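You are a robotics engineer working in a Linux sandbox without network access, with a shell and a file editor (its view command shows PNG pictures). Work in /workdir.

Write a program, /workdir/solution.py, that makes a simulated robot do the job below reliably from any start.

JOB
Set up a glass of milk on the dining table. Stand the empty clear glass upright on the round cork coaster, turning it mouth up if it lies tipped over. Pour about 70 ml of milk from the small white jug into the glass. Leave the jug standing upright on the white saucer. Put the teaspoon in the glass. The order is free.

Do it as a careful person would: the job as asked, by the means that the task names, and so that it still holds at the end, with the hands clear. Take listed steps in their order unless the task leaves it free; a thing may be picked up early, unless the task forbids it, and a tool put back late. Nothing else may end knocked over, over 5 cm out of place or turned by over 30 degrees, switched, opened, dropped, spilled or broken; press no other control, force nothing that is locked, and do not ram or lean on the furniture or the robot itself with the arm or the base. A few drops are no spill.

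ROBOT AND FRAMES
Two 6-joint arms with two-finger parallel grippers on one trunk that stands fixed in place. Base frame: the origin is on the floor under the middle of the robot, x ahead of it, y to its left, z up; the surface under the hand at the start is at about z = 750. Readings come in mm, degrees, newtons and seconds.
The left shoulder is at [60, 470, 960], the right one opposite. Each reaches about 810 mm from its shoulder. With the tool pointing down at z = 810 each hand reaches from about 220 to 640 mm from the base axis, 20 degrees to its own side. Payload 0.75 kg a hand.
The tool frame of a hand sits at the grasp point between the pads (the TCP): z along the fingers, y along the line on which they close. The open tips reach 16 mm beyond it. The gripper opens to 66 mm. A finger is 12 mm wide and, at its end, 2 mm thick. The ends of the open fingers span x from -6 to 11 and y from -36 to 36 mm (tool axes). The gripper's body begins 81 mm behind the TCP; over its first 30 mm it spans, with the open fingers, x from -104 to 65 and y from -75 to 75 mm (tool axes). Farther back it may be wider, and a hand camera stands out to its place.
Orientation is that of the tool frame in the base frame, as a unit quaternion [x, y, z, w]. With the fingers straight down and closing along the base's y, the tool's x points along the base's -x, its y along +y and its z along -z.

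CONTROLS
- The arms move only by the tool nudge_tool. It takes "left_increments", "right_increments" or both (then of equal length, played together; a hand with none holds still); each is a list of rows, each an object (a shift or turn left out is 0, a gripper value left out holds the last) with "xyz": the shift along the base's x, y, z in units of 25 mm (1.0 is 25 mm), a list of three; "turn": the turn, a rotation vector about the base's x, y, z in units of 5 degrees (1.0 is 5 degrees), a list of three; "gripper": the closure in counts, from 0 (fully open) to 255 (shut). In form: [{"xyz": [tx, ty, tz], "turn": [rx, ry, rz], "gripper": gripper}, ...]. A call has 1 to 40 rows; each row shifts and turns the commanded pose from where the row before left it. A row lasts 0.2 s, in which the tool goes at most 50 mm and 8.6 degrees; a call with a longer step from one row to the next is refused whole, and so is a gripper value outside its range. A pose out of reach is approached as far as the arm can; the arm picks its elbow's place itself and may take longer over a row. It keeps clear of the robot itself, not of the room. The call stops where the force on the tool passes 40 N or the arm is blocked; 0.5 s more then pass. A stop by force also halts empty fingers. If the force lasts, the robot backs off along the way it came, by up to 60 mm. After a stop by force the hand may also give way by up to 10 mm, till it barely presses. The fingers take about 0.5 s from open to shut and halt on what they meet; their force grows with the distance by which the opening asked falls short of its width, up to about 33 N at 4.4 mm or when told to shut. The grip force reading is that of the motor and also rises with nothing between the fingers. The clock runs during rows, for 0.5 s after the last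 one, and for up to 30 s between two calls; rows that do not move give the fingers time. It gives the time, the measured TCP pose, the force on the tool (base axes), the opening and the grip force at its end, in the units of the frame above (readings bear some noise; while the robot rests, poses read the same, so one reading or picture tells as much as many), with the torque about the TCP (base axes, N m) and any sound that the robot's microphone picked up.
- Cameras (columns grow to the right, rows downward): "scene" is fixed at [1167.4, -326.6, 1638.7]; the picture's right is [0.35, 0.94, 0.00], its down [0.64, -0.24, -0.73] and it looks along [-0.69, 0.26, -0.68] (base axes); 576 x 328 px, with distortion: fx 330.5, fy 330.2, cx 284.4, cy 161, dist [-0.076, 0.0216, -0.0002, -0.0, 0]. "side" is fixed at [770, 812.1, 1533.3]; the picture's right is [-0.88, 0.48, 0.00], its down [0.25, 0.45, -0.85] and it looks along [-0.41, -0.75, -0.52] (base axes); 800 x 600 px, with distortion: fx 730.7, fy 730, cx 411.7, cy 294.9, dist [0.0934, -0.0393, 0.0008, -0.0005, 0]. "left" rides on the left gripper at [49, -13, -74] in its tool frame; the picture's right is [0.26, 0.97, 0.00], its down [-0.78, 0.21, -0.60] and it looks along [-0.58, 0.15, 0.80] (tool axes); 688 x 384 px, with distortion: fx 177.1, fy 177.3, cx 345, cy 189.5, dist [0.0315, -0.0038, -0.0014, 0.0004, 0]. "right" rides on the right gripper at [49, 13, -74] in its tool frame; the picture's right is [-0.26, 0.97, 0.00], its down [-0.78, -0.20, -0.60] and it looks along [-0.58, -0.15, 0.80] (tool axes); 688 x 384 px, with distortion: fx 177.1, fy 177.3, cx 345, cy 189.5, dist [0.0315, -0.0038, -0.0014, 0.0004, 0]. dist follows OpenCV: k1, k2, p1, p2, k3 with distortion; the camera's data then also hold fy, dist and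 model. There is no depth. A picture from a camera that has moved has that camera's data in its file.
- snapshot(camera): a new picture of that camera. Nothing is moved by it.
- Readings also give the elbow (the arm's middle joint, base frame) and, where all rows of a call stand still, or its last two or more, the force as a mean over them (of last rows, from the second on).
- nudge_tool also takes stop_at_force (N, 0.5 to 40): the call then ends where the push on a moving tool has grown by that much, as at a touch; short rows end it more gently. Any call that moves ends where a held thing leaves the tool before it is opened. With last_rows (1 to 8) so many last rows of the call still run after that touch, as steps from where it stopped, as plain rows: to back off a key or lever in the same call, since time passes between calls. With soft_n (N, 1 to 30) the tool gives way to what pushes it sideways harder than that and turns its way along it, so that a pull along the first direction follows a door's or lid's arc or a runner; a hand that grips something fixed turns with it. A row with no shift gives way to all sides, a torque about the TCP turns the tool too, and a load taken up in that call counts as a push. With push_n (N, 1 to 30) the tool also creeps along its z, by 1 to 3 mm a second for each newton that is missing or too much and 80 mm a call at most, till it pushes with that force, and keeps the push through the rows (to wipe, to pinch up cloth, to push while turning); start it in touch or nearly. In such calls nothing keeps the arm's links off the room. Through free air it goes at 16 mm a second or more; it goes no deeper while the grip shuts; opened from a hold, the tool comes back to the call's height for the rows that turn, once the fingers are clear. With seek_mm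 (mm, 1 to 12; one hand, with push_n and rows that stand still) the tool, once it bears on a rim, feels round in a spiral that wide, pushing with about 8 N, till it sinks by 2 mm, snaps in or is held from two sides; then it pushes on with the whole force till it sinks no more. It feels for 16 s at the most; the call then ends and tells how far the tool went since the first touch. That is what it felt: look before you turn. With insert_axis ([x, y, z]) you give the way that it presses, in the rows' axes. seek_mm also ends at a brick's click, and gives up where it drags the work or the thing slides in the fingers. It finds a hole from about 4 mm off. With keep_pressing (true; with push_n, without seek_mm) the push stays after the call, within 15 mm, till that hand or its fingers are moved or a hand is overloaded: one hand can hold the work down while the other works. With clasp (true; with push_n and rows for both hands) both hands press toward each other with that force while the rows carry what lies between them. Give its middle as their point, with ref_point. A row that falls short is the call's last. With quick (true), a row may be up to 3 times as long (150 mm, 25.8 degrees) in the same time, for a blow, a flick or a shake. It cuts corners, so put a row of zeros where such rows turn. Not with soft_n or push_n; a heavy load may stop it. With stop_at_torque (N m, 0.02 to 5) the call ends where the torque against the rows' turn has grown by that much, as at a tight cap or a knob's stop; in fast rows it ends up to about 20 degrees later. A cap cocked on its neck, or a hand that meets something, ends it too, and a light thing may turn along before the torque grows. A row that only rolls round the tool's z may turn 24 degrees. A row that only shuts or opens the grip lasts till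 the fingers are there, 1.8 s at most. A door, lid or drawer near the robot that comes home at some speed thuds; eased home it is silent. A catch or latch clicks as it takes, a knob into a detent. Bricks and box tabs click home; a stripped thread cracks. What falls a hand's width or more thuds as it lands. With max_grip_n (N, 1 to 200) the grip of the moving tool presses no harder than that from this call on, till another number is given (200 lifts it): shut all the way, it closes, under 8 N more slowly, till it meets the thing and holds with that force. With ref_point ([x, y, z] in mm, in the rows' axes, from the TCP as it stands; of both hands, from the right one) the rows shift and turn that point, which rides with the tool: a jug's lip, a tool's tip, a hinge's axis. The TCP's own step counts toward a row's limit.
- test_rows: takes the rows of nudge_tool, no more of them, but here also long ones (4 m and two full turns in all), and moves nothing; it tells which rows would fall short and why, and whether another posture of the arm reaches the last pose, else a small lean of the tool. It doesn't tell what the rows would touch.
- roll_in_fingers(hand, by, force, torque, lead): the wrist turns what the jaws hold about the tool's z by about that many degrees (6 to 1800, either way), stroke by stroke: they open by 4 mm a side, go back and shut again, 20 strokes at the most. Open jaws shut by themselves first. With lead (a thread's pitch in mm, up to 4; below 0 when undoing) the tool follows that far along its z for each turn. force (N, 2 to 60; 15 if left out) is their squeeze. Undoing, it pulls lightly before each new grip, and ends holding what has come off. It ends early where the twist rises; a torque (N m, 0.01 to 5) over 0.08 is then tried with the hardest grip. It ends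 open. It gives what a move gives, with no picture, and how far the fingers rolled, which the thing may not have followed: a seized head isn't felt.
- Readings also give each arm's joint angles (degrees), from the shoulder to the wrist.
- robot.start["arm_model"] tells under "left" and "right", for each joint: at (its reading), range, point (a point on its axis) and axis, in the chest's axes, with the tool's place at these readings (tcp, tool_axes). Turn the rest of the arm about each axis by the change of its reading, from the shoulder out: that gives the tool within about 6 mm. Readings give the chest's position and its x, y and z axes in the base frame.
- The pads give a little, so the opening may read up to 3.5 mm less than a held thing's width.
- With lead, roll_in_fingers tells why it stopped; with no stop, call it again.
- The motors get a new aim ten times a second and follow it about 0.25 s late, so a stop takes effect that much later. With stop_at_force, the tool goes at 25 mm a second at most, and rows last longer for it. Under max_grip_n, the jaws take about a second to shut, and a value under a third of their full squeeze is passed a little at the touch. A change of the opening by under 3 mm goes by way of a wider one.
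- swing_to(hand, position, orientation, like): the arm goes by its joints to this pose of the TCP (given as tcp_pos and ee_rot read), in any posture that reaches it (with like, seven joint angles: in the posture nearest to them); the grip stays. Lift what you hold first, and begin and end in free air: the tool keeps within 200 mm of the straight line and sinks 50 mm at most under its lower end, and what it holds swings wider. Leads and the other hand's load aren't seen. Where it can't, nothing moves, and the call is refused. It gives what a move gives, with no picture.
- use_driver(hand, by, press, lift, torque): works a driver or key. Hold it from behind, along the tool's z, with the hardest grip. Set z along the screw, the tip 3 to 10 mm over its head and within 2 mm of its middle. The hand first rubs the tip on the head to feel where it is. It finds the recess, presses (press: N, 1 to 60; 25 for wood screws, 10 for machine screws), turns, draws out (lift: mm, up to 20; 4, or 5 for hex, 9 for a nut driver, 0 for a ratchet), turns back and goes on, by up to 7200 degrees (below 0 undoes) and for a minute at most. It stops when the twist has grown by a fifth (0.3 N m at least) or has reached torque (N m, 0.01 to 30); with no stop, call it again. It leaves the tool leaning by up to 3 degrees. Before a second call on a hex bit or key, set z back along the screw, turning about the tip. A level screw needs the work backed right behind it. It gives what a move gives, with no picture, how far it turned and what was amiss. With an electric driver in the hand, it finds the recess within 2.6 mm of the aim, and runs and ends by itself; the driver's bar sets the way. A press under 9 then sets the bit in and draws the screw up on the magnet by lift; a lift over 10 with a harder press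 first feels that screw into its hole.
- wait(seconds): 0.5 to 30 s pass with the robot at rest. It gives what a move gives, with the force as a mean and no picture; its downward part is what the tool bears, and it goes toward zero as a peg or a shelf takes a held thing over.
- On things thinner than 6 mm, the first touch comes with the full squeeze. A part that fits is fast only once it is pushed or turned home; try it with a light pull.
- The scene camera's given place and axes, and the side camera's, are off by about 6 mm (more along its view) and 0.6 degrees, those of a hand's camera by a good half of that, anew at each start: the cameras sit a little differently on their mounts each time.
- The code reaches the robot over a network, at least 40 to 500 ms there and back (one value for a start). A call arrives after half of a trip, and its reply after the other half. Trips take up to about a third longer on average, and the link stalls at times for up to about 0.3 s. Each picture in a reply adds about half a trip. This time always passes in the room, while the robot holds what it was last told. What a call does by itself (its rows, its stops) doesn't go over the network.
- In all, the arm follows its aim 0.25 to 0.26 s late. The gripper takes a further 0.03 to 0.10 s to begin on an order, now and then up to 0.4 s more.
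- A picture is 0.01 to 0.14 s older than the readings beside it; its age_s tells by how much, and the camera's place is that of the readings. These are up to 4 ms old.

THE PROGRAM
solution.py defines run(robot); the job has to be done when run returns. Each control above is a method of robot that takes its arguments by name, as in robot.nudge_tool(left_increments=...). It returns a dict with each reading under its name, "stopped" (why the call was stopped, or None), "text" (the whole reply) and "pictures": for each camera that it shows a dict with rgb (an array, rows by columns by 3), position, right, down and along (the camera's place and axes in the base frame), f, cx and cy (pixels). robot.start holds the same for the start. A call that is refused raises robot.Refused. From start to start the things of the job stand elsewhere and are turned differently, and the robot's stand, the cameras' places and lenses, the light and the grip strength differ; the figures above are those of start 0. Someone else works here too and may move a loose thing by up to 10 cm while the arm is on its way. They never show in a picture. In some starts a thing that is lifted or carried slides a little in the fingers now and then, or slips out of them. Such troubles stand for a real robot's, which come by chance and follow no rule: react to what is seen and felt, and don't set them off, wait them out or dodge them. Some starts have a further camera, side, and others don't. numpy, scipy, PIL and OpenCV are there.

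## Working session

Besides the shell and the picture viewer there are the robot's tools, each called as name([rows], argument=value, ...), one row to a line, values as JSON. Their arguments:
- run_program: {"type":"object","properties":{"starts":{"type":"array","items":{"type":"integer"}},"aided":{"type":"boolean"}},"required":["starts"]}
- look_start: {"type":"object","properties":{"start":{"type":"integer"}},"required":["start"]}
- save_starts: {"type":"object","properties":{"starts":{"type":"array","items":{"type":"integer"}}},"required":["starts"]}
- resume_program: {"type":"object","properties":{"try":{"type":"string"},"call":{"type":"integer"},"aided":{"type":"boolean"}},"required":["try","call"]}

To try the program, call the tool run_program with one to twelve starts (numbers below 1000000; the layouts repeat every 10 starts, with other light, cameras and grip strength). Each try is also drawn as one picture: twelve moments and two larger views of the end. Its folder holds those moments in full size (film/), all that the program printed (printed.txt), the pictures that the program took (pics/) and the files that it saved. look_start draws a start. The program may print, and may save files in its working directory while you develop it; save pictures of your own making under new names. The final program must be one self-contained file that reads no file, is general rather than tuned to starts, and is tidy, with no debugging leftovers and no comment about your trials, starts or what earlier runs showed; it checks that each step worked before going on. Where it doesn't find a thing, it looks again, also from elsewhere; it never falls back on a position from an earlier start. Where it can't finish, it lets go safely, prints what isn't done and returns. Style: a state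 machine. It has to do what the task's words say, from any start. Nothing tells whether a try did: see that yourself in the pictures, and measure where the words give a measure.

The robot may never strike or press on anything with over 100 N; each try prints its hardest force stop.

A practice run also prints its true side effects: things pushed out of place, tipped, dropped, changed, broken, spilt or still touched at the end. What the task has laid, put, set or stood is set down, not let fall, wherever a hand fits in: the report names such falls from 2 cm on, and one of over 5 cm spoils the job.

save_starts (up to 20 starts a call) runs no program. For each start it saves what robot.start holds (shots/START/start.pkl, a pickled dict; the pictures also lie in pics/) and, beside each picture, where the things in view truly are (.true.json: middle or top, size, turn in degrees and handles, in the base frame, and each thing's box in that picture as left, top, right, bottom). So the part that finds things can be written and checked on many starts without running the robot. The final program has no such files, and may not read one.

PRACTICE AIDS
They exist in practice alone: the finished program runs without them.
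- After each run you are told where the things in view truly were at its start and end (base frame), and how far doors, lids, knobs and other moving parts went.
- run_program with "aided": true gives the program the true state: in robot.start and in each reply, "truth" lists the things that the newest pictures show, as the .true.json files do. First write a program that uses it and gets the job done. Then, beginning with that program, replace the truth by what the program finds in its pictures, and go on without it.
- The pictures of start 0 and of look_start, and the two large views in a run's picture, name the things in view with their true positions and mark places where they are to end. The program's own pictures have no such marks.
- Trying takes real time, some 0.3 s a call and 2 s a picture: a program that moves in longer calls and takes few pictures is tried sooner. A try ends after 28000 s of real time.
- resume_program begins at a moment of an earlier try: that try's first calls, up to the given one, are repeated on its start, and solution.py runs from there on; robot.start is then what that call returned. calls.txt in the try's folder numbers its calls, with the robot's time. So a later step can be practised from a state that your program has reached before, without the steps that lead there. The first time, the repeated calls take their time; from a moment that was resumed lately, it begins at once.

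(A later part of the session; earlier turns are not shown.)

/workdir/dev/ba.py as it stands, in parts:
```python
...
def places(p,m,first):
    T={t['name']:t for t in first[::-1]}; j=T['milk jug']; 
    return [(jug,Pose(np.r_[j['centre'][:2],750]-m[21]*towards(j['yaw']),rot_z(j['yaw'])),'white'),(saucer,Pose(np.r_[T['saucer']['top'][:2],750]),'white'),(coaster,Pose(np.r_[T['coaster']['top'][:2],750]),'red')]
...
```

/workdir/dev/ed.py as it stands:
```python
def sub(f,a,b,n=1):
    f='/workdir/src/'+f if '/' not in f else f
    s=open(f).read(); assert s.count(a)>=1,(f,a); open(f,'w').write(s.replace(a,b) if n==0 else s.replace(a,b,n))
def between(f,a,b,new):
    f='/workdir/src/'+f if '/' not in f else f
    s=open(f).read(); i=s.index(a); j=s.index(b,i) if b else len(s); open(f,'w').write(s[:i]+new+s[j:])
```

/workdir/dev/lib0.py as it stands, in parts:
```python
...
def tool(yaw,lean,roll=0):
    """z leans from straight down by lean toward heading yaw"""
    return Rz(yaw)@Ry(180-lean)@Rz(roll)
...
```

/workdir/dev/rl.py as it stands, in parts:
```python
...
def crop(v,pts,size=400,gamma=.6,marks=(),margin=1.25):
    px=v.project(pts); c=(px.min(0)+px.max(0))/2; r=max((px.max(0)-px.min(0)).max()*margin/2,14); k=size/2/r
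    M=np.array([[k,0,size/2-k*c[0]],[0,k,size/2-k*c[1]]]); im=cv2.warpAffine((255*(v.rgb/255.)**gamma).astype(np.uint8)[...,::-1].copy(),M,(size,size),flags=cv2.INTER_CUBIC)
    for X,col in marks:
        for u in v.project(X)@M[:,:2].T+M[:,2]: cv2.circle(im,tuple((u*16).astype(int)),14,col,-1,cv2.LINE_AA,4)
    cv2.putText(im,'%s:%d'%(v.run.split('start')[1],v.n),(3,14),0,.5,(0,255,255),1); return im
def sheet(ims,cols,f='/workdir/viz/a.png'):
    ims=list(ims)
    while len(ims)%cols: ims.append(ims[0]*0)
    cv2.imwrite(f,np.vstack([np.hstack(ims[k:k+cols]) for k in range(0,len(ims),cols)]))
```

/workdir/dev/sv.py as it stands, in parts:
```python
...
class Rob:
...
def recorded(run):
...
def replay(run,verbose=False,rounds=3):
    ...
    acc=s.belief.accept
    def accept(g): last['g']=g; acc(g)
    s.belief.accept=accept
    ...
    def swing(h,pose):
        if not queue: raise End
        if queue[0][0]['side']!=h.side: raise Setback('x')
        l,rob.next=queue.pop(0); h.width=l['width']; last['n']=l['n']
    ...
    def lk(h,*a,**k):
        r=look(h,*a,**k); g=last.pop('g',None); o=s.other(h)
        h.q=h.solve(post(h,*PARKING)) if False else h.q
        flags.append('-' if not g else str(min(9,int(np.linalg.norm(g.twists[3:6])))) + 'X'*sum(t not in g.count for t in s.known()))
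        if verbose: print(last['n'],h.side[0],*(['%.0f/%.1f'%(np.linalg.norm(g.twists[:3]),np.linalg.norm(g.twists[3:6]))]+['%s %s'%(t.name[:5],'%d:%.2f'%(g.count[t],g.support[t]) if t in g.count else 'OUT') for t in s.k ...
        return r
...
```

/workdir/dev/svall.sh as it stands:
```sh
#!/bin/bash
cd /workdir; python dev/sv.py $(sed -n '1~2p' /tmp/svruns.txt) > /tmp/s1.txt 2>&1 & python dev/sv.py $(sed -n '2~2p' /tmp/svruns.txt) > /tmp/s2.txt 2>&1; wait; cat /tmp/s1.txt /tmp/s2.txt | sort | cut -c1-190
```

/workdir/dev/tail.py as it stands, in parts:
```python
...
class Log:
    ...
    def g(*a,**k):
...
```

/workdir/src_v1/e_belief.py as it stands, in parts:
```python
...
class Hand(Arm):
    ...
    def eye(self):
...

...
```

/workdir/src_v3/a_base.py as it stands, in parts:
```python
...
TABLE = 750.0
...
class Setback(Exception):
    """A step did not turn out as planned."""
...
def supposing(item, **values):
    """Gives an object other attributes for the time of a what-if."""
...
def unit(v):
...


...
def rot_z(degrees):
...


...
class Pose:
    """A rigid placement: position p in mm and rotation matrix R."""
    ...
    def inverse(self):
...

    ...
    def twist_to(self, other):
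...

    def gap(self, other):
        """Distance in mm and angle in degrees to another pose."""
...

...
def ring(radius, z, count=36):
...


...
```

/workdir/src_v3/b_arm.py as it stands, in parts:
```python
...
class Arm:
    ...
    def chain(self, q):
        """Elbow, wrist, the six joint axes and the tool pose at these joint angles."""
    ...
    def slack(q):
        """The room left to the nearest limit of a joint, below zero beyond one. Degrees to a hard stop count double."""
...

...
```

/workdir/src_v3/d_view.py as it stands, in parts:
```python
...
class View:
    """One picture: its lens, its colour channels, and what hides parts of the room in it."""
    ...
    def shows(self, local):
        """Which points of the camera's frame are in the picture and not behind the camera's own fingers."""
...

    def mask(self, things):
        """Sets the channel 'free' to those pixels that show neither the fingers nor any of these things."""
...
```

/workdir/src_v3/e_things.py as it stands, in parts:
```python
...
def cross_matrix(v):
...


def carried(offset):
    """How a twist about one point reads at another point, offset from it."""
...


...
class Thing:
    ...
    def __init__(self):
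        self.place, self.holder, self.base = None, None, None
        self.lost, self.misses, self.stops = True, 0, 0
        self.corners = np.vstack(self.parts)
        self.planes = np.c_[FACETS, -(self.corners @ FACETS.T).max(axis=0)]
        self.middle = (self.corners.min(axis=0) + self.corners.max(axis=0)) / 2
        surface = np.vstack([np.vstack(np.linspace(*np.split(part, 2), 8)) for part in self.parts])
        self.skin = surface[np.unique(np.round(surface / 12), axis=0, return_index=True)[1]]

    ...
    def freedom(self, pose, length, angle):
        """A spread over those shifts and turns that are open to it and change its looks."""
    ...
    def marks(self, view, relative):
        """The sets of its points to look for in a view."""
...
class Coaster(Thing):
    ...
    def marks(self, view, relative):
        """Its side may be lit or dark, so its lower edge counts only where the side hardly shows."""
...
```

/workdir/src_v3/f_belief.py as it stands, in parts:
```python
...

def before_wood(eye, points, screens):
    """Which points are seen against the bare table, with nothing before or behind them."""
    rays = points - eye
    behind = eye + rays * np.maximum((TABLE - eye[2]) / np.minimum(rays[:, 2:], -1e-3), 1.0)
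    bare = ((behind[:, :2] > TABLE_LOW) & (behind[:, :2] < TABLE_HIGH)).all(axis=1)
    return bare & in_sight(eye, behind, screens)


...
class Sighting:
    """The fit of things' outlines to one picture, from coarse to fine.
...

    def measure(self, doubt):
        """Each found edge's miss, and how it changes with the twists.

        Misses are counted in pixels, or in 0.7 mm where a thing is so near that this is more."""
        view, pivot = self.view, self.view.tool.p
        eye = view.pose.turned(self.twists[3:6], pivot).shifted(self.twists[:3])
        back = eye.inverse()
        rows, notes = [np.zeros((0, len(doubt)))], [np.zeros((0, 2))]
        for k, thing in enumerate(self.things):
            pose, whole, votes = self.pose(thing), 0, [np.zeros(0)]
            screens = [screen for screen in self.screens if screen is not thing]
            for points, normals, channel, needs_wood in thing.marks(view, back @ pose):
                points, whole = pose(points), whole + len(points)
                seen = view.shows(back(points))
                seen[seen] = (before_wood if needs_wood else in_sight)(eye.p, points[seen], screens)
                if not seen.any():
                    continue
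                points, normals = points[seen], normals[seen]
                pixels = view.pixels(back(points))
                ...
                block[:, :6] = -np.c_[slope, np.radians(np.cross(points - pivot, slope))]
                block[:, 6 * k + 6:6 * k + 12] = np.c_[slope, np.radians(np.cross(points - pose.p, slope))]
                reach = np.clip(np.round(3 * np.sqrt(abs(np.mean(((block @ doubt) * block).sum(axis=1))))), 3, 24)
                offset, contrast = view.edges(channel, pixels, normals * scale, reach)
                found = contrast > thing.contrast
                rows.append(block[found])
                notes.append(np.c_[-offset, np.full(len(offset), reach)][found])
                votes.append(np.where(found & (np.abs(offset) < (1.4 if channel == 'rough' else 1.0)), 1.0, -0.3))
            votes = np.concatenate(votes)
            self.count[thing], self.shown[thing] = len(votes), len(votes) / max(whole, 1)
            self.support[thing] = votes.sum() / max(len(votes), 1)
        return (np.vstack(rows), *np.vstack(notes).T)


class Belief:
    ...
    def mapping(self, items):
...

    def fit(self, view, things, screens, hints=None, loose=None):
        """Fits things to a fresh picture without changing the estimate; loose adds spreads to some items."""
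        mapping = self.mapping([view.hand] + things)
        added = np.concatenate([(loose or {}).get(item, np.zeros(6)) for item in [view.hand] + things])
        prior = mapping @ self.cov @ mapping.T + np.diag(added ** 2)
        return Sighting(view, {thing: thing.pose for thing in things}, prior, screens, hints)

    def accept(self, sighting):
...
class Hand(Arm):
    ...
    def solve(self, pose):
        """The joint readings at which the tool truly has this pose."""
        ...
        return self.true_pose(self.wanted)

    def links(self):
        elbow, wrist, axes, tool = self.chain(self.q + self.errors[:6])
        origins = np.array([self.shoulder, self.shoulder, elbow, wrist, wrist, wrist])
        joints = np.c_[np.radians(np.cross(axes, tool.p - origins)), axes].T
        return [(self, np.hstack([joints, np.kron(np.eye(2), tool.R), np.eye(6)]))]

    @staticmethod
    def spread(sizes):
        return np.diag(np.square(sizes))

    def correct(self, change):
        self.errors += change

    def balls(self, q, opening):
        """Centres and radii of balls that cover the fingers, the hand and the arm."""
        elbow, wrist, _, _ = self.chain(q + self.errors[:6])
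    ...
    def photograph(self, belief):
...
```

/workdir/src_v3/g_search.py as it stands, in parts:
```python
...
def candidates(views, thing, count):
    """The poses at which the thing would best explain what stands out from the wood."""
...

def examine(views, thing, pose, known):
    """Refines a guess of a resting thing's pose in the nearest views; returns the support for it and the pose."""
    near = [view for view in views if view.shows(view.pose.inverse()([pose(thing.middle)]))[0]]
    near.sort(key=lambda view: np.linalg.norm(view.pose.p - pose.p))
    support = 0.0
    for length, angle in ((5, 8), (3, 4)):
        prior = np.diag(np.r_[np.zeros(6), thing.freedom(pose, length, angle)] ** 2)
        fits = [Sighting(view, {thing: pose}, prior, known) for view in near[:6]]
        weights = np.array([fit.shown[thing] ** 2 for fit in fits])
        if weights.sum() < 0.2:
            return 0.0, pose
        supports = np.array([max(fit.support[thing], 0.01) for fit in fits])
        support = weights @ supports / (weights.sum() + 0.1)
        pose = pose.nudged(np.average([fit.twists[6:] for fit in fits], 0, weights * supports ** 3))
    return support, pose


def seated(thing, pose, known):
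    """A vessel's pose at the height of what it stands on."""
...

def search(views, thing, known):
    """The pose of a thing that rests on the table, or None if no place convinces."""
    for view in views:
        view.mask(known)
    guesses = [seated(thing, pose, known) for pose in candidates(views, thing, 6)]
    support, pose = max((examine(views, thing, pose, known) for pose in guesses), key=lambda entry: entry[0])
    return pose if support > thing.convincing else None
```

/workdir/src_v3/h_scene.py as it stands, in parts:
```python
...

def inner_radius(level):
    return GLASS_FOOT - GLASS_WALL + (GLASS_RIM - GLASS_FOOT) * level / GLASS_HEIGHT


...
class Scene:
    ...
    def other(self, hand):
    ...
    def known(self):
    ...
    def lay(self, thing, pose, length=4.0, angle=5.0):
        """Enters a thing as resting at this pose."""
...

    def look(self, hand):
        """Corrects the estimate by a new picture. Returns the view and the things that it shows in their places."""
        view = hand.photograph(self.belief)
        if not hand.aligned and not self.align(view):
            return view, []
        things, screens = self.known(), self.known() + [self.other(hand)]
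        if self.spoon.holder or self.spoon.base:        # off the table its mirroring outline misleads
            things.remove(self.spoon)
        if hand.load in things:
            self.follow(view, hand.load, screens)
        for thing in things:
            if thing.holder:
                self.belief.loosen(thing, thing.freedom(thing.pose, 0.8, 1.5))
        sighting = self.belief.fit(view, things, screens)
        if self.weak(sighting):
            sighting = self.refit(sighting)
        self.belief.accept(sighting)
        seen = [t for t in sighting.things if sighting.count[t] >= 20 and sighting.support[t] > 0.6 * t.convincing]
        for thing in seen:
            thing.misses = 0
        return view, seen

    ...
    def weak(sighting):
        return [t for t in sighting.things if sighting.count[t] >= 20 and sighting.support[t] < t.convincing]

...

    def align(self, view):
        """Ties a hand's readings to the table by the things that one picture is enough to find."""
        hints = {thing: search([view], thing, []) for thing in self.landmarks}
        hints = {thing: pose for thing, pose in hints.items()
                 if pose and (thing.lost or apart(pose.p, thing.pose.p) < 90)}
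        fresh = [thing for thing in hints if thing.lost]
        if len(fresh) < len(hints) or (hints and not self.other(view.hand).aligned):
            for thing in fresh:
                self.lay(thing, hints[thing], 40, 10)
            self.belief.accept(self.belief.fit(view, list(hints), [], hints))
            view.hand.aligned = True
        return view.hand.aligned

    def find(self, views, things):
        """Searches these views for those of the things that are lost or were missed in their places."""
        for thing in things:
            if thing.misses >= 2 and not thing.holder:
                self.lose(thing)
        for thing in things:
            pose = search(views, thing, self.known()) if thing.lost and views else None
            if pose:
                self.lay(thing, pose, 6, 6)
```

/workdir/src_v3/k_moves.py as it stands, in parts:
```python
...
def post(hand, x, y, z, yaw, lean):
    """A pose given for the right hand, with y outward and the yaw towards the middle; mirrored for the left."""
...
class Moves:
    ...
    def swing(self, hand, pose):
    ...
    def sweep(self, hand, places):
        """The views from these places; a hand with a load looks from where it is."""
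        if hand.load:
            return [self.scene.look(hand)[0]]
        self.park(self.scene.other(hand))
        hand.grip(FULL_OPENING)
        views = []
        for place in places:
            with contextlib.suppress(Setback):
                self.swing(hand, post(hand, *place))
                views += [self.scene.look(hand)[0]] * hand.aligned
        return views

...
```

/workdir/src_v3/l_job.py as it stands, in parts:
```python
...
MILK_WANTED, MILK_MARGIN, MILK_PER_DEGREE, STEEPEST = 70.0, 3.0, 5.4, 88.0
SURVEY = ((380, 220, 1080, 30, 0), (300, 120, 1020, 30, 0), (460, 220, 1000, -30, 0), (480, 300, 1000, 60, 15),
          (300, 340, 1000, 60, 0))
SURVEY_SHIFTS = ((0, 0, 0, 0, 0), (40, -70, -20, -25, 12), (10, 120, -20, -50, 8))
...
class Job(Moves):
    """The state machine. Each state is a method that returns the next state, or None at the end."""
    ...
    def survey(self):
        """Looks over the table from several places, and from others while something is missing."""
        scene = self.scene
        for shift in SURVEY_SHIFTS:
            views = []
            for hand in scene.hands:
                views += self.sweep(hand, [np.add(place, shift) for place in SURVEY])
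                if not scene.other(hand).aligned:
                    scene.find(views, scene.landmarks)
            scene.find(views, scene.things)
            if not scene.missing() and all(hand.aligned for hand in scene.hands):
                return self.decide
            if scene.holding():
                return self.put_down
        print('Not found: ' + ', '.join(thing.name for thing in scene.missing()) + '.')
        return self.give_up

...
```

```bash
cd /workdir && ls -d runs/012_* runs/013_* runs/014_start6* runs/015_start{45,47,48,57,58,63} | grep -v "013_start5[78]" > /tmp/svruns.txt; dev/svall.sh
```

```text
0121 decide 10 8s 0 0 0 0 0 2 0 0 0 0 | drift [-1.  5.] sauc3 coas4 jug2 tea 3 teas4 glas2
0129 decide 10 8s 0 2 0 0 0 0 0 0 0 0 | drift [-7.  4.] sauc1 coas1 jug0 tea 3 teas2 glas1
01350 decide 10 10s 0 0 0 0 0 0 1 0 1 0 | drift [-9. -7.] sauc7 coas5 jug7 tea 9 teas1 glas5
01352 decide 10 8s 0 0 0 0 0 0 1 0 0X 0 | drift [-3.  2.] sauc2 coas1 jug2 tea 3 teas2 glas1
01353 decide 10 8s 0 1 0 0 0 0 1 0 0X 0 | drift [-3. -5.] sauc2 coas1 jug1 tea 2 teas2 glas0
01354 decide 10 8s 0 0 0 0 0 0 0 0 0 0 | drift [ 2. -2.] sauc1 coas1 jug1 tea 4 teas1 glas0
01355 decide 10 11s 0 0 0 0 0 0 0 0 0 0 | drift [-2. -1.] sauc2 coas1 jug3 tea 5 teas2 glas1
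01356 decide 10 11s 0 1 0 0 0 0X 0 0 0 0 | drift [2. 2.] sauc2 coas1 jug2 tea 5 teas2 glas0
01461 decide 10 8s 0 0 0 0 0 2 0 0 0 0 | drift [-1.  5.] sauc4 coas4 jug2 tea 2 teas4 glas2
01463 decide 10 9s 0 1 0 0 0 0 1 0 0X 0 | drift [-4. -4.] sauc1 coas1 jug1 tea 6 teas3 glas1
01469 decide 10 8s 0 2 0 0 0 0 0 0 0 0 | drift [-7.  4.] sauc1 coas2 jug2 tea 3 teas2 glas2
01545 decide 10 10s 0 0 0 0 0 0 0 0 0 0 | drift [-0. -1.] sauc1 coas1 jug1 tea 2 teas1 glas1
01547 decide 10 9s 0 0 0 0 0 0 2 0 0X 0 | drift [-4. -1.] sauc2 coas5 jug4 tea 6 teas2 glas2
01548 give_up 30 39s - 0 1 0 0 - - - - - 0 0 0 0 0 - - - - - 0 0 0 0 0 - - - - - | drift [1. 0.] sauc2 jug1 tea 0 teas4 glas0 NO-coaster
01557 decide 30 15s 0 0 0 0 0 2 1X 0 0X 1X 0 0 0 0 0 0XXX 4 0 2X 0 0 0 0 0 0 0X 2 0 0 0 | drift [-7. -1.] sauc7 coas2 jug7 tea 8 teas7 glas3
01558 decide 10 10s - 0 1 0 0 4 0 1 1 0 | drift [ 1. -1.] sauc2 coas4 jug3 tea 8 teas7 glas4
01563 decide 10 10s 0 0 0 1 0 0 1 0 0X 0 | drift [-3. -3.] sauc0 coas1 jug1 tea 5 teas3 glas0
Not found: coaster.
```

```bash
cd /workdir && python - <<'E'
exec(open('dev/ed.py').read())
# too few points: no pull
sub('f_belief.py',"""            pose, whole, votes = self.pose(thing), 0, [np.zeros(0)]
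""","""            pose, whole, votes, before = self.pose(thing), 0, [np.zeros(0)], len(rows)
""")
sub('f_belief.py',"""            votes = np.concatenate(votes)
""","""            votes = np.concatenate(votes)
            if len(votes) < FEWEST_MARKS:
                del rows[before:], notes[before:]
""")
sub('f_belief.py',"def before_wood(eye","FEWEST_MARKS = 20       # a shorter piece of outline fits too many places\n\n\ndef before_wood(eye")
sub('f_belief.py',"""    def fit(self, view, things""",'''    def doubt(self, view, thing):
        """How uncertain the thing's place is across the camera's line of sight, in mm."""
        shift = np.hstack([-carried(thing.pose.p - view.tool.p)[:3], np.eye(6)[:3]]) @ self.mapping([view.hand, thing])
        across = cross_matrix(unit(thing.pose.p - view.pose.p)) @ shift
        return np.sqrt(np.trace(across @ self.cov @ across.T))

    def fit(self, view, things''')
sub('g_search.py','def examine(views, thing, pose, known):','def examine(views, thing, pose, known, leeway):')
sub('g_search.py','thing.freedom(pose, length, angle)] ** 2)','thing.freedom(pose, length, angle) + leeway] ** 2)')
between('g_search.py','def search(views, thing, known):',None,'''def search(views, thing, known, leeway=0.0):
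    """The pose of a thing that rests on the table, or None if no place convinces.

    Leeway lets it float and lean as well, to make up for errors in the camera's place."""
    for view in views:
        view.mask(known)
    guesses = [seated(thing, pose, known) for pose in candidates(views, thing, 6)]
    support, pose = max((examine(views, thing, pose, known, leeway) for pose in guesses), key=lambda entry: entry[0])
    return pose if support > thing.convincing else None
''')
sub('e_things.py',"self.lost, self.misses, self.stops = True, 0, 0","self.lost, self.misses, self.stops, self.witnesses = True, 0, 0, set()")
between('h_scene.py','    def look(self, hand):','        if self.spoon.holder or self.spoon.base','''    def look(self, hand, surveying=False):
        """Corrects the estimate by a new picture. Returns the view and the things that it shows in their places."""
        view = hand.photograph(self.belief)
        things, screens = self.known(), self.known() + [self.other(hand)]
        if surveying:
            self.anchor(view)
            things = [thing for thing in self.known() if self.belief.doubt(view, thing) < VAGUE or thing.base]
            screens = self.known() + [self.other(hand)]
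''')
sub('h_scene.py',"        seen = [t for t in sighting.things if sighting.count[t] >= 20 and sighting.support[t] > 0.6 * t.convincing]\n        for thing in seen:\n            thing.misses = 0\n",
"        seen = [t for t in sighting.judged() if sighting.support[t] > 0.6 * t.convincing]\n        for thing in seen:\n            thing.misses = 0\n")
sub('h_scene.py',"[t for t in sighting.things if sighting.count[t] >= 20 and sighting.support[t] < t.convincing]","[thing for thing in sighting.judged() if sighting.support[thing] < thing.convincing]")
sub('f_belief.py',"    def measure(self, doubt):",'''    def judged(self):
        return [thing for thing in self.things if self.count[thing] >= FEWEST_MARKS]

    def measure(self, doubt):''')
between('h_scene.py','    def align(self, view):','    def find(self','''    def anchor(self, view):
        """Searches one picture for the landmarks that are known too vaguely to be tracked, and fits the hand to them.

        The first hand to find one sets the frame; the other is aligned once both have found the same."""
        hand, hints = view.hand, {}
        for thing in self.landmarks:
            if self.belief.doubt(view, thing) > VAGUE if not thing.lost else not self.is_aligned():
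                pose = search([view], thing, [], LEEWAY)
                if pose and thing.lost:
                    self.lay(thing, Pose([*pose.p[:2], TABLE], rot_z(pose.yaw)), 60, 10)
                if pose and unit(pose.p - view.pose.p) @ unit(thing.pose.p - view.pose.p) > np.cos(np.radians(14)):
                    hints[thing] = pose
                    thing.witnesses.add(hand)
        if hints:
            self.belief.accept(self.belief.fit(view, list(hints), [], hints))
            hand.aligned |= not self.other(hand).aligned or any(len(t.witnesses) == 2 for t in self.landmarks)

    def is_aligned(self):
        return all(hand.aligned for hand in self.hands)

''')
sub('h_scene.py',"def inner_radius(level):","VAGUE = 16.0        # the doubt about a place beyond which its outline is searched for\nLEEWAY = np.array([0.0, 0.0, 15.0, 3.0, 3.0, 0.0])\n\n\ndef inner_radius(level):")
between('k_moves.py',"        views = []\n        for place in places:","    @staticmethod\n    def press_down",'''        views, early = [], []
        for place in itertools.chain(places, early):
            with contextlib.suppress(Setback):
                self.swing(hand, post(hand, *place))
                view, _ = self.scene.look(hand, surveying=True)
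                if hand.aligned:
                    views.append(view)
                elif place not in early:
                    early.append(place)
        return views

''')
sub('l_job.py',"[np.add(place, shift) for place in SURVEY]","[tuple(np.add(place, shift)) for place in SURVEY]")
sub('l_job.py',"all(hand.aligned for hand in scene.hands)","scene.is_aligned()")
E
grep -n "def sweep" -A 20 src/k_moves.py
```

```text
57:    def sweep(self, hand, places):
58-        """The views from these places; a hand with a load looks from where it is."""
59-        if hand.load:
60-            return [self.scene.look(hand)[0]]
61-        self.park(self.scene.other(hand))
62-        hand.grip(FULL_OPENING)
63-        views, early = [], []
64-        for place in itertools.chain(places, early):
65-            with contextlib.suppress(Setback):
66-                self.swing(hand, post(hand, *place))
67-                view, _ = self.scene.look(hand, surveying=True)
68-                if hand.aligned:
69-                    views.append(view)
70-                elif place not in early:
71-                    early.append(place)
72-        return views
73-
74-    @staticmethod
75-    def press_down(hand, height, give, deepest=-30.0):
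76-        """Lowers the tool in small steps until it trails by give, or by more where that comes early.
77-
```

```bash
cd /workdir && python - <<'E'
exec(open('dev/ed.py').read())
sub('h_scene.py',"""            hand.aligned |= not self.other(hand).aligned or any(len(t.witnesses) == 2 for t in self.landmarks)
""","""            hand.aligned |= not self.other(hand).aligned
        if any(len(thing.witnesses) == 2 for thing in hints):
            hand.aligned = self.other(hand).aligned = True
""")
sub('h_scene.py',"""        things, screens = self.known(), self.known() + [self.other(hand)]
        if surveying:
            self.anchor(view)
            things = [thing for thing in self.known() if self.belief.doubt(view, thing) < VAGUE or thing.base]
            screens = self.known() + [self.other(hand)]
        if self.spoon.holder or self.spoon.base:        # off the table its mirroring outline misleads
            things.remove(self.spoon)
""","""        if surveying:
            self.anchor(view)
        things, screens = self.known(), self.known() + [self.other(hand)]
        if self.spoon.holder or self.spoon.base:        # off the table its mirroring outline misleads
            things.remove(self.spoon)
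        if surveying:
            things = [thing for thing in things if self.belief.doubt(view, thing) < VAGUE]
""")
sub('/workdir/dev/sv.py',"+ 'X'*sum(t not in g.count for t in s.known()))","+ 'X'*sum(t not in g.count for t in s.known())+'a'*last.pop('a',0)+'?'*(not h.aligned))")
sub('/workdir/dev/sv.py',"def accept(g): last['g']=g; acc(g)","def accept(g): last['a']=len(last['g'].things) if 'g' in last else 0; last['g']=g; acc(g)")
E
dev/svall.sh
```

```text
0121 decide 10 8s 0aaa 0 0 0 0 0aa 0 0 0 0 | drift [-1.  5.] sauc4 coas4 jug3 tea 2 teas4 glas1
0129 decide 10 9s 0aaa 1 0 0 0 0aa 0 0 0X 0 | drift [-7.  5.] sauc1 coas1 jug2 tea 2 teas2 glas2
01350 MORE 10 13s 0a 0a 1 0 0 0XXa? 0XX? 0XX? 1XX? 0a | drift [-4. -2.] sauc3 coas2 jug1 NO-tea tin NO-teaspoon NO-glass
01352 decide 10 11s 0aaa 0 0 0 0 0Xa 0X 0XX 0X 0X | drift [-1.  1.] sauc3 coas1 jug1 tea 1 teas2 glas0
01353 decide 10 10s 0aaa 1 0 0 0 0Xa 0a 0 0X 0 | drift [-3. -5.] sauc2 coas1 jug2 tea 2 teas3 glas1
01354 decide 10 9s 0aaa 0 0 0 0 0aa 0 0 0X 0 | drift [ 3. -3.] sauc0 coas1 jug1 tea 4 teas1 glas1
01355 decide 10 18s 0aa 0 0a 0 0 0Xa 0X 0XX 0XX 0a | drift [-2. -4.] sauc1 coas2 jug1 tea 6 teas5 glas1
01356 decide 10 13s 0aa 0a 0 0 0 0XXa 0X 0XX 0XX 0 | drift [6. 1.] sauc3 coas3 jug2 tea 3 teas2 glas3
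01461 decide 10 9s 0aaa 0 0 0 0 0XXa 2X 0 0X 0 | drift [-1.  5.] sauc4 coas5 jug2 tea 1 teas3 glas2
01463 decide 10 9s 0aaa 1 0 0 0 0Xa 0a 0 0X 0 | drift [-5. -4.] sauc1 coas1 jug1 tea 5 teas4 glas2
01469 decide 10 8s 0aaa 1 0 0 0 0aa 0 0 0X 0 | drift [-5.  4.] sauc1 coas1 jug1 tea 2 teas0 glas2
01545 decide 10 11s 0aa 0a 0 0X 0X 0Xa 0X 0X 0XX 0Xa | drift [-4. 48.] sauc50 coas49 jug247 tea 50 teas49 glas49
01547 decide 10 13s 0aaa 0 0 0 0 0XXa 2XX 0XX 0XX 0XX | drift [-5. -2.] sauc5 coas3 jug4 tea 3 teas4 glas2
01548 decide 10 8s 0aa 1 0a 1 0 1XXa 5X 0 0X 0 | drift [-3. -2.] sauc4 coas7 jug3 tea 9 teas5 glas3
01557 decide 10 13s 0aaa 0 0 0 0 0XXa 2XX 0XX 0XX 0XX | drift [-1. -3.] sauc2 coas2 jug1 tea 3 teas2 glas1
01558 decide 10 11s 0aa 1 0a 1 0 1XXa 3X 0XX 1X 0a | drift [-6. -4.] sauc0 coas7 jug5 tea 12 teas8 glas4
01563 decide 10 11s 0aa 1 0a 0 0 0Xa 0a 0 0X 0 | drift [-4. -4.] sauc1 coas1 jug1 tea 3 teas3 glas2
```

```bash
cd /workdir && python dev/sv.py 015_start45 | head -3; cat > /tmp/a.py <<'E'
__name__='x'; exec(open('/workdir/dev/sv.py').read())
start,shots,T=recorded('015_start45'); job=Job(Rob(start)); s=job.scene; r=np.random.default_rng(0); U=r.uniform
sets={'coa':[ring(49,756,12)+[U(250,410),U(-40,185),0] for _ in range(40)],'jug':[np.vstack([ring(38,790,8),ring(33,849,8)])+[U(300,465),U(-350,-150),0] for _ in range(40)],
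'sau':[ring(75,768,12)+[U(495,665),U(-470,-260),0] for _ in range(40)],'spo':[ring(50,756,8)+[U(440,640),U(-20,190),0] for _ in range(40)],'gla':[ring(50,790,8)+[U(440,490),U(-130,-80),0] for _ in range(10)]}
for h in s.hands:
    p=[p for l,p in shots if l['side']==h.side][0]; v=View(p,h); v.width=66; out=[]
    def cover(place):
        v.tool=post(h,*place); b=v.pose.inverse(); return [np.mean([v.shows(b(X)).mean()>.85 for X in S]) for S in sets.values()]
    print(h.side); 
    for pl in SURVEY: print('  ',pl,np.round(cover(pl),2))
    for pl in itertools.product((300,350,400,450),(40,100,160,220),(1080,1130),(-30,-15,0,15,30),(0,12)):
        sl=h.slack(h.solve(post(h,*pl)))
        if sl>12: c=cover(pl); out.append((c[0]+c[1]+.5*c[2]+.3*c[3],pl,np.round(c,2),round(sl)))
    for o in sorted(out,key=lambda o:-o[0])[:6]: print('  *',*o[1:])
E
python /tmp/a.py
```

```text
14 r 1/0.2 sauce 60:1.00 coast 67:1.00
16 r 3/0.4 sauce 22:1.00 coast 20:1.00 jug 91:0.56
18 r 0/0.2 sauce 91:1.00
right
   (380, 220, 1080, 30, 0) [0.5  0.95 0.22 0.05 0.4 ]
   (300, 120, 1020, 30, 0) [0.15 0.75 0.05 0.75 1.  ]
   (460, 220, 1000, -30, 0) [0.   0.6  0.72 0.02 0.2 ]
   (480, 300, 1000, 60, 15) [0.15 0.35 0.5  0.32 0.  ]
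   (300, 340, 1000, 60, 0) [0.1  0.65 0.02 1.   1.  ]
  * (300, 100, 1130, 30, 12) [0.92 0.85 0.8  0.72 1.  ] 27
  * (300, 40, 1080, 30, 12) [0.85 0.8  0.9  0.85 1.  ] 22
  * (300, 100, 1080, 30, 12) [0.88 0.88 0.65 0.72 1.  ] 40
  * (300, 160, 1130, 30, 12) [0.85 0.95 0.65 0.48 1.  ] 41
  * (300, 220, 1130, 30, 12) [0.88 1.   0.52 0.28 1.  ] 51
  * (300, 40, 1080, 15, 12) [0.8  1.   0.32 0.55 1.  ] 19
left
   (380, 220, 1080, 30, 0) [0.72 0.15 0.   0.82 0.  ]
   (300, 120, 1020, 30, 0) [0.72 0.   0.   0.78 0.  ]
   (460, 220, 1000, -30, 0) [0.   0.   0.   0.55 0.  ]
   (480, 300, 1000, 60, 15) [0.48 0.   0.   0.72 0.  ]
   (300, 340, 1000, 60, 0) [0.18 0.3  0.98 0.98 1.  ]
  * (300, 160, 1130, 0, 0) [0.92 0.72 0.   0.62 0.  ] 30
  * (300, 160, 1130, 15, 12) [0.75 0.8  0.   0.88 0.  ] 40
  * (300, 220, 1130, 15, 12) [0.75 0.85 0.   0.68 0.  ] 50
  * (300, 100, 1130, 15, 12) [0.75 0.75 0.   1.   0.  ] 25
  * (300, 40, 1080, 0, 12) [0.75 0.65 0.18 1.   0.1 ] 15
  * (300, 100, 1080, 0, 0) [0.88 0.62 0.   0.85 0.  ] 27
```

```bash
cd /workdir && python - <<'E'
exec(open('dev/ed.py').read())
between('h_scene.py',"        hand, hints = view.hand, {}","        if hints:\n",'''        hand, hints = view.hand, {}
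        sure = [thing for thing in self.known() if self.belief.doubt(view, thing) < VAGUE]
        for thing in self.landmarks:
            if thing in sure or (thing.lost and self.is_aligned()):
                continue
            pose = search([view], thing, sure, LEEWAY, 0.72)
            if pose and thing.lost:
                self.lay(thing, Pose([*pose.p[:2], TABLE], rot_z(pose.yaw)), 60, 10)
                sure.append(thing)
            if pose and unit(pose.p - view.pose.p) @ unit(thing.pose.p - view.pose.p) > np.cos(np.radians(14)):
                hints[thing] = pose
                thing.witnesses.add(hand)
''')
sub('h_scene.py',"""        if surveying:
            things = [thing""","""        if not hand.aligned:
            things = [thing""")
sub('g_search.py',"def search(views, thing, known, leeway=0.0):","def search(views, thing, known, leeway=0.0, least=0.0):")
sub('g_search.py',"support > thing.convincing else","support > max(thing.convincing, least) else")
E
dev/svall.sh
```

```text
0121 MORE 10 6s 0aaa 0 0 0 0 0XXX? 2a 0 0a 0 | drift [-1.  5.] sauc4 coas5 jug2 NO-tea tin NO-teaspoon NO-glass
0129 decide 10 7s 0aaa 1 0 0 0 1a 0 0 0 0 | drift [-7.  5.] sauc1 coas1 jug2 tea 2 teas2 glas2
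01350 MORE 10 10s 0aa 0 0 0 0 0XXa? 0XX? 0XX? 1XX? 0a | drift [-4. -2.] sauc2 coas2 jug1 NO-tea tin NO-teaspoon NO-glass
01352 MORE 10 7s 0aaa 0 0 0 0 0XXX? 1a 0 0Xa 0 | drift [-2.  3.] sauc2 coas2 jug1 NO-tea tin NO-teaspoon NO-glass
01353 decide 10 8s 0aaa 1 0 0 0 0a 2 0 0X 0 | drift [-3. -5.] sauc2 coas1 jug2 tea 2 teas3 glas1
01354 decide 10 7s 0aaa 0 0 0 0 0aa 0 0 0 0 | drift [ 3. -3.] sauc0 coas1 jug1 tea 4 teas1 glas1
01355 decide 10 11s 0aa 0a 1 0 0 0a 0 0 0 0 | drift [-2. -1.] sauc1 coas2 jug1 tea 5 teas4 glas0
01356 MORE 10 10s 0aaa 0 0 0 0 0XXX? 0XXX? 0XXX? 0a 0a | drift [6. 2.] sauc2 coas3 jug2 NO-tea tin NO-teaspoon NO-glass
01461 MORE 10 7s 0aaa 0 0 0 0 0XXX? 2a 0 0a 0 | drift [-1.  5.] sauc5 coas5 jug2 NO-tea tin NO-teaspoon NO-glass
01463 decide 10 8s 0aaa 1 0 0 0 0a 2 0 0X 0 | drift [-5. -4.] sauc1 coas1 jug1 tea 5 teas4 glas2
01469 decide 10 7s 0aaa 1 0 0 0 1a 0 0 0 0 | drift [-6.  4.] sauc1 coas1 jug1 tea 1 teas0 glas2
01545 decide 10 12s 0aaa 0 0 0 0 0a 0 0 0 0a | drift [-0. -1.] sauc2 coas1 jug0 tea 2 teas3 glas1
01547 decide 10 13s 0aaa 0 0 0 0 0a 2 0 0X 0 | drift [-3. -3.] sauc3 coas3 jug3 tea 4 teas3 glas2
01548 decide 10 9s 0a 0a 0a 1 0 4a 0 0 0 0 | drift [ 0. -3.] sauc6 coas5 jug2 tea 12 teas7 glas4
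01557 decide 10 13s 0aaa 0 0 0 0 0a 2 0 0 0 | drift [-1. -3.] sauc2 coas2 jug2 tea 2 teas1 glas1
01558 decide 10 9s 0a 0a 0a 1 0 4a 0 1 1 0 | drift [-2. -3.] sauc4 coas6 jug1 tea 13 teas9 glas2
01563 decide 10 7s 0aaa 1 0 0 0 0a 2 0 0X 0 | drift [-4. -4.] sauc1 coas1 jug1 tea 6 teas4 glas2
```

```bash
cd /workdir && cat > /tmp/a.py <<'E'
__name__='x'; exec(open('/workdir/dev/sv.py').read())
for run in sys.argv[1:]:
    run=run.split('/')[-1]; start,shots,T=recorded(run); rob=Rob(start); job=Job(rob); s=job.scene; H={h.side:h for h in s.hands}; out=[]
    for l,p in shots[:10]:
        h=H[l['side']]; h.mount=Pose(*l['mount']); h.width=l['width']; rob.next=p; v=h.photograph(s.belief); v.mask([])
        for t in s.landmarks:
            sup,pose=max((examine([v],t,g,[],LEEWAY) for g in candidates([v],t,6)),key=lambda e:e[0])
            if sup>.4:
                ang=np.degrees(np.arccos(unit(pose.p-v.pose.p)@unit(T[t.name].p-v.pose.p))); g=Sighting(v,{t:pose},np.eye(12)*1e-6,[])
                print(run[9:],h.side[0],l['n'],t.name[:3],'%.2f %.2f %.2f %d %.0f'%(sup,g.support[t],g.shown[t],g.count[t],ang))
E
(python /tmp/a.py $(sed -n '1~2p' /tmp/svruns.txt) > /tmp/s1.txt &  python /tmp/a.py $(sed -n '2~2p' /tmp/svruns.txt) > /tmp/s2.txt; wait); cat /tmp/s1.txt /tmp/s2.txt > /tmp/s.txt; wc -l /tmp/s.txt; echo FALSE; awk '$9>9' /tmp/s.txt | tr '\n' ';'; echo; echo LOWTRUE; awk '$9<=9 && $5<0.72{printf "%s %s %s %s %s;",$4,$5,$6,$7,$8}' /tmp/s.txt
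```

```text
249 /tmp/s.txt
FALSE
1 r 24 coa 0.47 0.60 0.64 52 25;1 l 32 jug 0.43 0.45 1.00 157 33;50 r 16 coa 0.41 0.45 1.00 38 40;50 l 26 jug 0.58 0.67 1.00 155 48;50 l 28 jug 0.61 0.70 0.83 164 58;50 l 30 jug 0.58 0.75 0.57 138 58;53 l 34 coa 0.44 0.49 1.00 28 26;55 r 16 jug 0.50 0.57 0.90 165 41;61 r 22 jug 0.46 0.60 0.57 91 42;61 l 26 jug 0.42 0.47 1.00 160 27;61 l 28 jug 0.52 0.56 1.00 173 34;47 l 26 jug 0.57 0.69 0.73 146 48;47 l 28 jug 0.68 0.83 0.69 172 55;47 l 34 coa 0.46 0.51 1.00 29 37;57 l 26 jug 0.54 0.76 0.49 110 48;57 l 28 jug 0.66 0.80 0.67 173 55;57 l 34 coa 0.45 0.50 1.00 26 37;63 l 32 sau 0.44 0.51 0.75 75 30;63 l 34 coa 0.44 0.49 1.00 28 26;9 r 20 jug 0.56 0.64 0.77 150 39;9 l 32 jug 0.45 0.55 0.72 116 30;54 r 16 jug 0.60 0.71 0.79 154 24;54 l 34 coa 0.44 0.49 1.00 28 20;56 l 28 jug 0.58 0.67 0.85 175 32;63 r 16 jug 0.43 0.45 0.90 144 38;45 r 14 jug 0.45 0.50 0.80 155 37;45 r 16 jug 0.52 0.64 0.76 134 42;48 r 22 coa 0.46 0.60 0.53 26 70;48 l 26 jug 0.56 0.67 0.80 196 48;48 l 30 jug 0.51 0.73 0.48 156 56;58 r 22 coa 0.45 0.51 0.58 29 70;58 l 26 jug 0.59 0.69 0.78 196 48;58 l 34 jug 0.48 0.61 0.62 106 39;
LOWTRUE
coa 0.60 0.66 1.00 69;jug 0.70 0.96 0.51 111;jug 0.47 0.52 1.00 233;coa 0.49 0.53 1.00 81;sau 0.69 0.81 0.77 40;coa 0.70 0.83 0.75 53;sau 0.70 1.00 0.50 36;coa 0.57 0.63 1.00 70;coa 0.64 0.70 1.00 48;jug 0.61 0.81 0.55 101;jug 0.70 0.77 0.99 211;coa 0.68 0.75 1.00 47;jug 0.58 0.73 0.59 107;sau 0.70 0.89 0.62 23;coa 0.54 0.59 1.00 76;coa 0.69 0.76 1.00 49;coa 0.69 0.84 0.68 48;jug 0.66 0.72 1.00 225;coa 0.64 0.70 1.00 70;jug 0.63 0.70 1.00 92;jug 0.62 0.74 0.76 167;jug 0.70 0.78 0.92 177;
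```

```bash
cd /workdir && awk '$9<=9 && $5<0.66 && $7>0.95' /tmp/s.txt | tr '\n' ';'; cat > /tmp/a.py <<'E'
__name__='x'; exec(open('/workdir/dev/sv.py').read()); exec(open('/workdir/dev/rl.py').read().split('from PIL import Image')[1])
ims=[]
runs={r.strip().split('start')[1]:r.strip().split('/')[-1] for r in open('/tmp/svruns.txt')}
for line in open('/tmp/s.txt'):
    a=line.split()
    if not(float(a[8])<=9 and float(a[4])<.66 and float(a[6])>.95): continue
    run=runs[a[0]]; start,shots,T=recorded(run); rob=Rob(start); job=Job(rob); s=job.scene; Hs={h.side:h for h in s.hands}
    l,p=[x for x in shots if x[0]['n']==int(a[2])][0]; h=Hs[l['side']]; h.mount=Pose(*l['mount']); h.width=l['width']; rob.next=p; v=h.photograph(s.belief); v.mask([]); v.run=run; v.n=l['n']
    t=[t for t in s.landmarks if t.name[:3]==a[3]][0]
    (sup,pose),g0=max(((examine([v],t,g,[],LEEWAY),g) for g in candidates([v],t,6)),key=lambda e:e[0][0])
    print(a[:4],g0.twist_to(pose).round(1))
    ims.append(crop(v,pose(t.corners),300,marks=[(pose(t.marks(v,v.pose.inverse()@pose)[0].points),(0,255,0)),(g0(t.marks(v,v.pose.inverse()@g0)[0].points),(0,0,255))]))
sheet(ims,5)
E
python /tmp/a.py
```

```text
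1 l 30 coa 0.60 0.66 1.00 69 3;50 r 18 jug 0.47 0.52 1.00 233 1;50 l 32 coa 0.49 0.53 1.00 81 1;61 l 26 coa 0.57 0.63 1.00 70 3;69 r 20 coa 0.64 0.70 1.00 48 3;52 l 26 coa 0.54 0.59 1.00 76 2;56 l 26 coa 0.64 0.70 1.00 70 1;63 l 34 jug 0.63 0.70 1.00 92 1;['1', 'l', '30', 'coa'] [ 0.8  2.7  5.4 -0.4 -1.8 -0. ]
['50', 'r', '18', 'jug'] [  5.2  -3.5  -1.4  -0.   -1.9 -10.6]
['50', 'l', '32', 'coa'] [ 1.1 -1.2 -1.1  2.4 -0.2  0. ]
['61', 'l', '26', 'coa'] [ 0.4  2.7  9.2  0.2 -0.6 -0. ]
['69', 'r', '20', 'coa'] [ 2.2  6.7 -8.8 -1.7  0.1 -0. ]
['52', 'l', '26', 'coa'] [ 0.5  0.8  1.5  0.6 -1.6  0. ]
['56', 'l', '26', 'coa'] [-0.9 -0.5  3.   0.3  0.5 -0. ]
['63', 'l', '34', 'jug'] [ 1.6  0.8  7.5  0.  -0.9 -3.5]
```

View /workdir/viz/a.png

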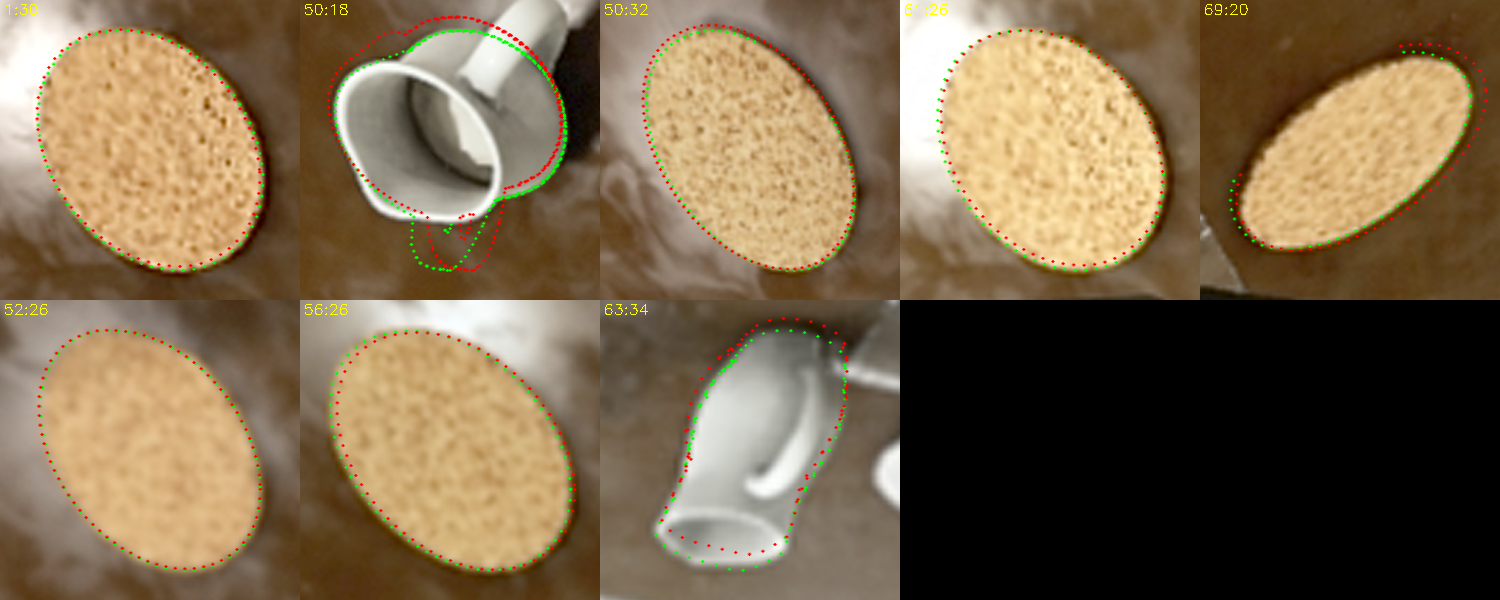

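```bash
cd /workdir && python - <<'E'
exec(open('dev/ed.py').read())
between('h_scene.py',"        hand, hints = view.hand, {}","        if hints:\n",'''        hand, eye, hints = view.hand, view.pose.p, {}
        sure = [thing for thing in self.known() if self.belief.doubt(view, thing) < VAGUE]
        with contextlib.ExitStack() as found:
            for thing in self.landmarks:
                if thing in sure or (thing.lost and self.is_aligned()):
                    continue
                pose = search([view], thing, sure + list(hints), LEEWAY, 0.72 * thing.lost)
                if pose and thing.lost:
                    self.lay(thing, Pose([*pose.p[:2], TABLE], rot_z(pose.yaw)), 60, 10)
                if pose and unit(pose.p - eye) @ unit(thing.pose.p - eye) > 0.97 and pose.gap(thing.pose)[1] < 30:
                    hints[thing] = pose
                    thing.witnesses.add(hand)
                    found.enter_context(supposing(thing, place=pose))
''')
sub('l_job.py',"SURVEY = ((380, 220, 1080, 30, 0), (300, 120, 1020, 30, 0), (460, 220, 1000, -30, 0), (480, 300, 1000, 60, 15),\n          (300, 340, 1000, 60, 0))",
"SURVEY = ((300, 130, 1130, 22, 12), (380, 220, 1080, 30, 0), (300, 120, 1020, 30, 0), (460, 220, 1000, -30, 0),\n          (480, 300, 1000, 60, 15), (300, 340, 1000, 60, 0))")
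sub('/workdir/dev/sv.py',"        if not queue: raise End\n","        if not queue and h.side=='right': raise End\n        if not queue: raise Setback('x')\n")
E
dev/svall.sh
```

```text
0121 decide 10 8s 0aaa 0 0 0 0 0aa 0 0 0 0 | drift [-1.  5.] sauc4 coas4 jug3 tea 2 teas4 glas1
0129 decide 10 8s 0aaa 1 0 0 0 1a 0 0 0 0 | drift [-7.  5.] sauc1 coas1 jug2 tea 2 teas2 glas2
01350 decide 10 14s 0aa 0 0 0 0 0XXa? 0XX? 0XX? 1XX? 0a | drift [-5. -1.] sauc3 coas3 jug1 tea 3 teas2 glas3
01352 decide 10 9s 0aaa 0 0 0 0 0a 1 0 0X 0 | drift [-1.  1.] sauc3 coas2 jug1 tea 1 teas2 glas1
01353 decide 10 8s 0aaa 1 0 0 0 0a 0a 0 0X 0 | drift [-3. -5.] sauc2 coas1 jug2 tea 2 teas3 glas1
01354 decide 10 8s 0aaa 0 0 0 0 0aa 0 0 0 0 | drift [ 3. -3.] sauc0 coas1 jug1 tea 4 teas1 glas1
01355 decide 10 12s 0aa 0a 1 0 0 0a 0 0 0 0 | drift [-2. -1.] sauc1 coas2 jug1 tea 5 teas4 glas0
01356 decide 10 12s 0aaa 0 0 0 0 0a 0 0 0 0 | drift [6. 1.] sauc2 coas3 jug2 tea 3 teas2 glas3
01461 decide 10 9s 0aaa 0 0 0 0 2a 0 0 0 0 | drift [-1.  5.] sauc4 coas4 jug2 tea 1 teas4 glas2
01463 decide 10 9s 0aaa 1 0 0 0 0a 0a 0 0X 0 | drift [-5. -4.] sauc1 coas1 jug1 tea 5 teas4 glas2
01469 decide 10 9s 0aaa 1 0 0 0 1a 0 0 0 0 | drift [-6.  4.] sauc1 coas1 jug1 tea 1 teas0 glas2
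01545 decide 10 14s 0aaa 0 0 0 0 0a 0 0 0 0a | drift [-0. -1.] sauc2 coas1 jug0 tea 2 teas3 glas1
01547 decide 10 15s 0aaa 0 0 0 0 0a 2 0 0X 0 | drift [-3. -3.] sauc3 coas3 jug3 tea 4 teas3 glas2
01548 decide 10 10s 0a 0a 0a 1 0 4a 0 0 0 0 | drift [ 0. -3.] sauc6 coas5 jug2 tea 12 teas7 glas4
01557 decide 10 14s 0aaa 0 0 0 0 0a 2 0 0 0 | drift [-1. -3.] sauc2 coas2 jug2 tea 2 teas1 glas1
01558 decide 10 10s 0a 0a 0a 1 0 4a 0 1 1 0 | drift [-2. -3.] sauc4 coas6 jug1 tea 13 teas9 glas2
01563 decide 10 8s 0aaa 1 0 0 0 0a 0a 0 0X 0 | drift [-4. -4.] sauc1 coas1 jug1 tea 5 teas4 glas2
```

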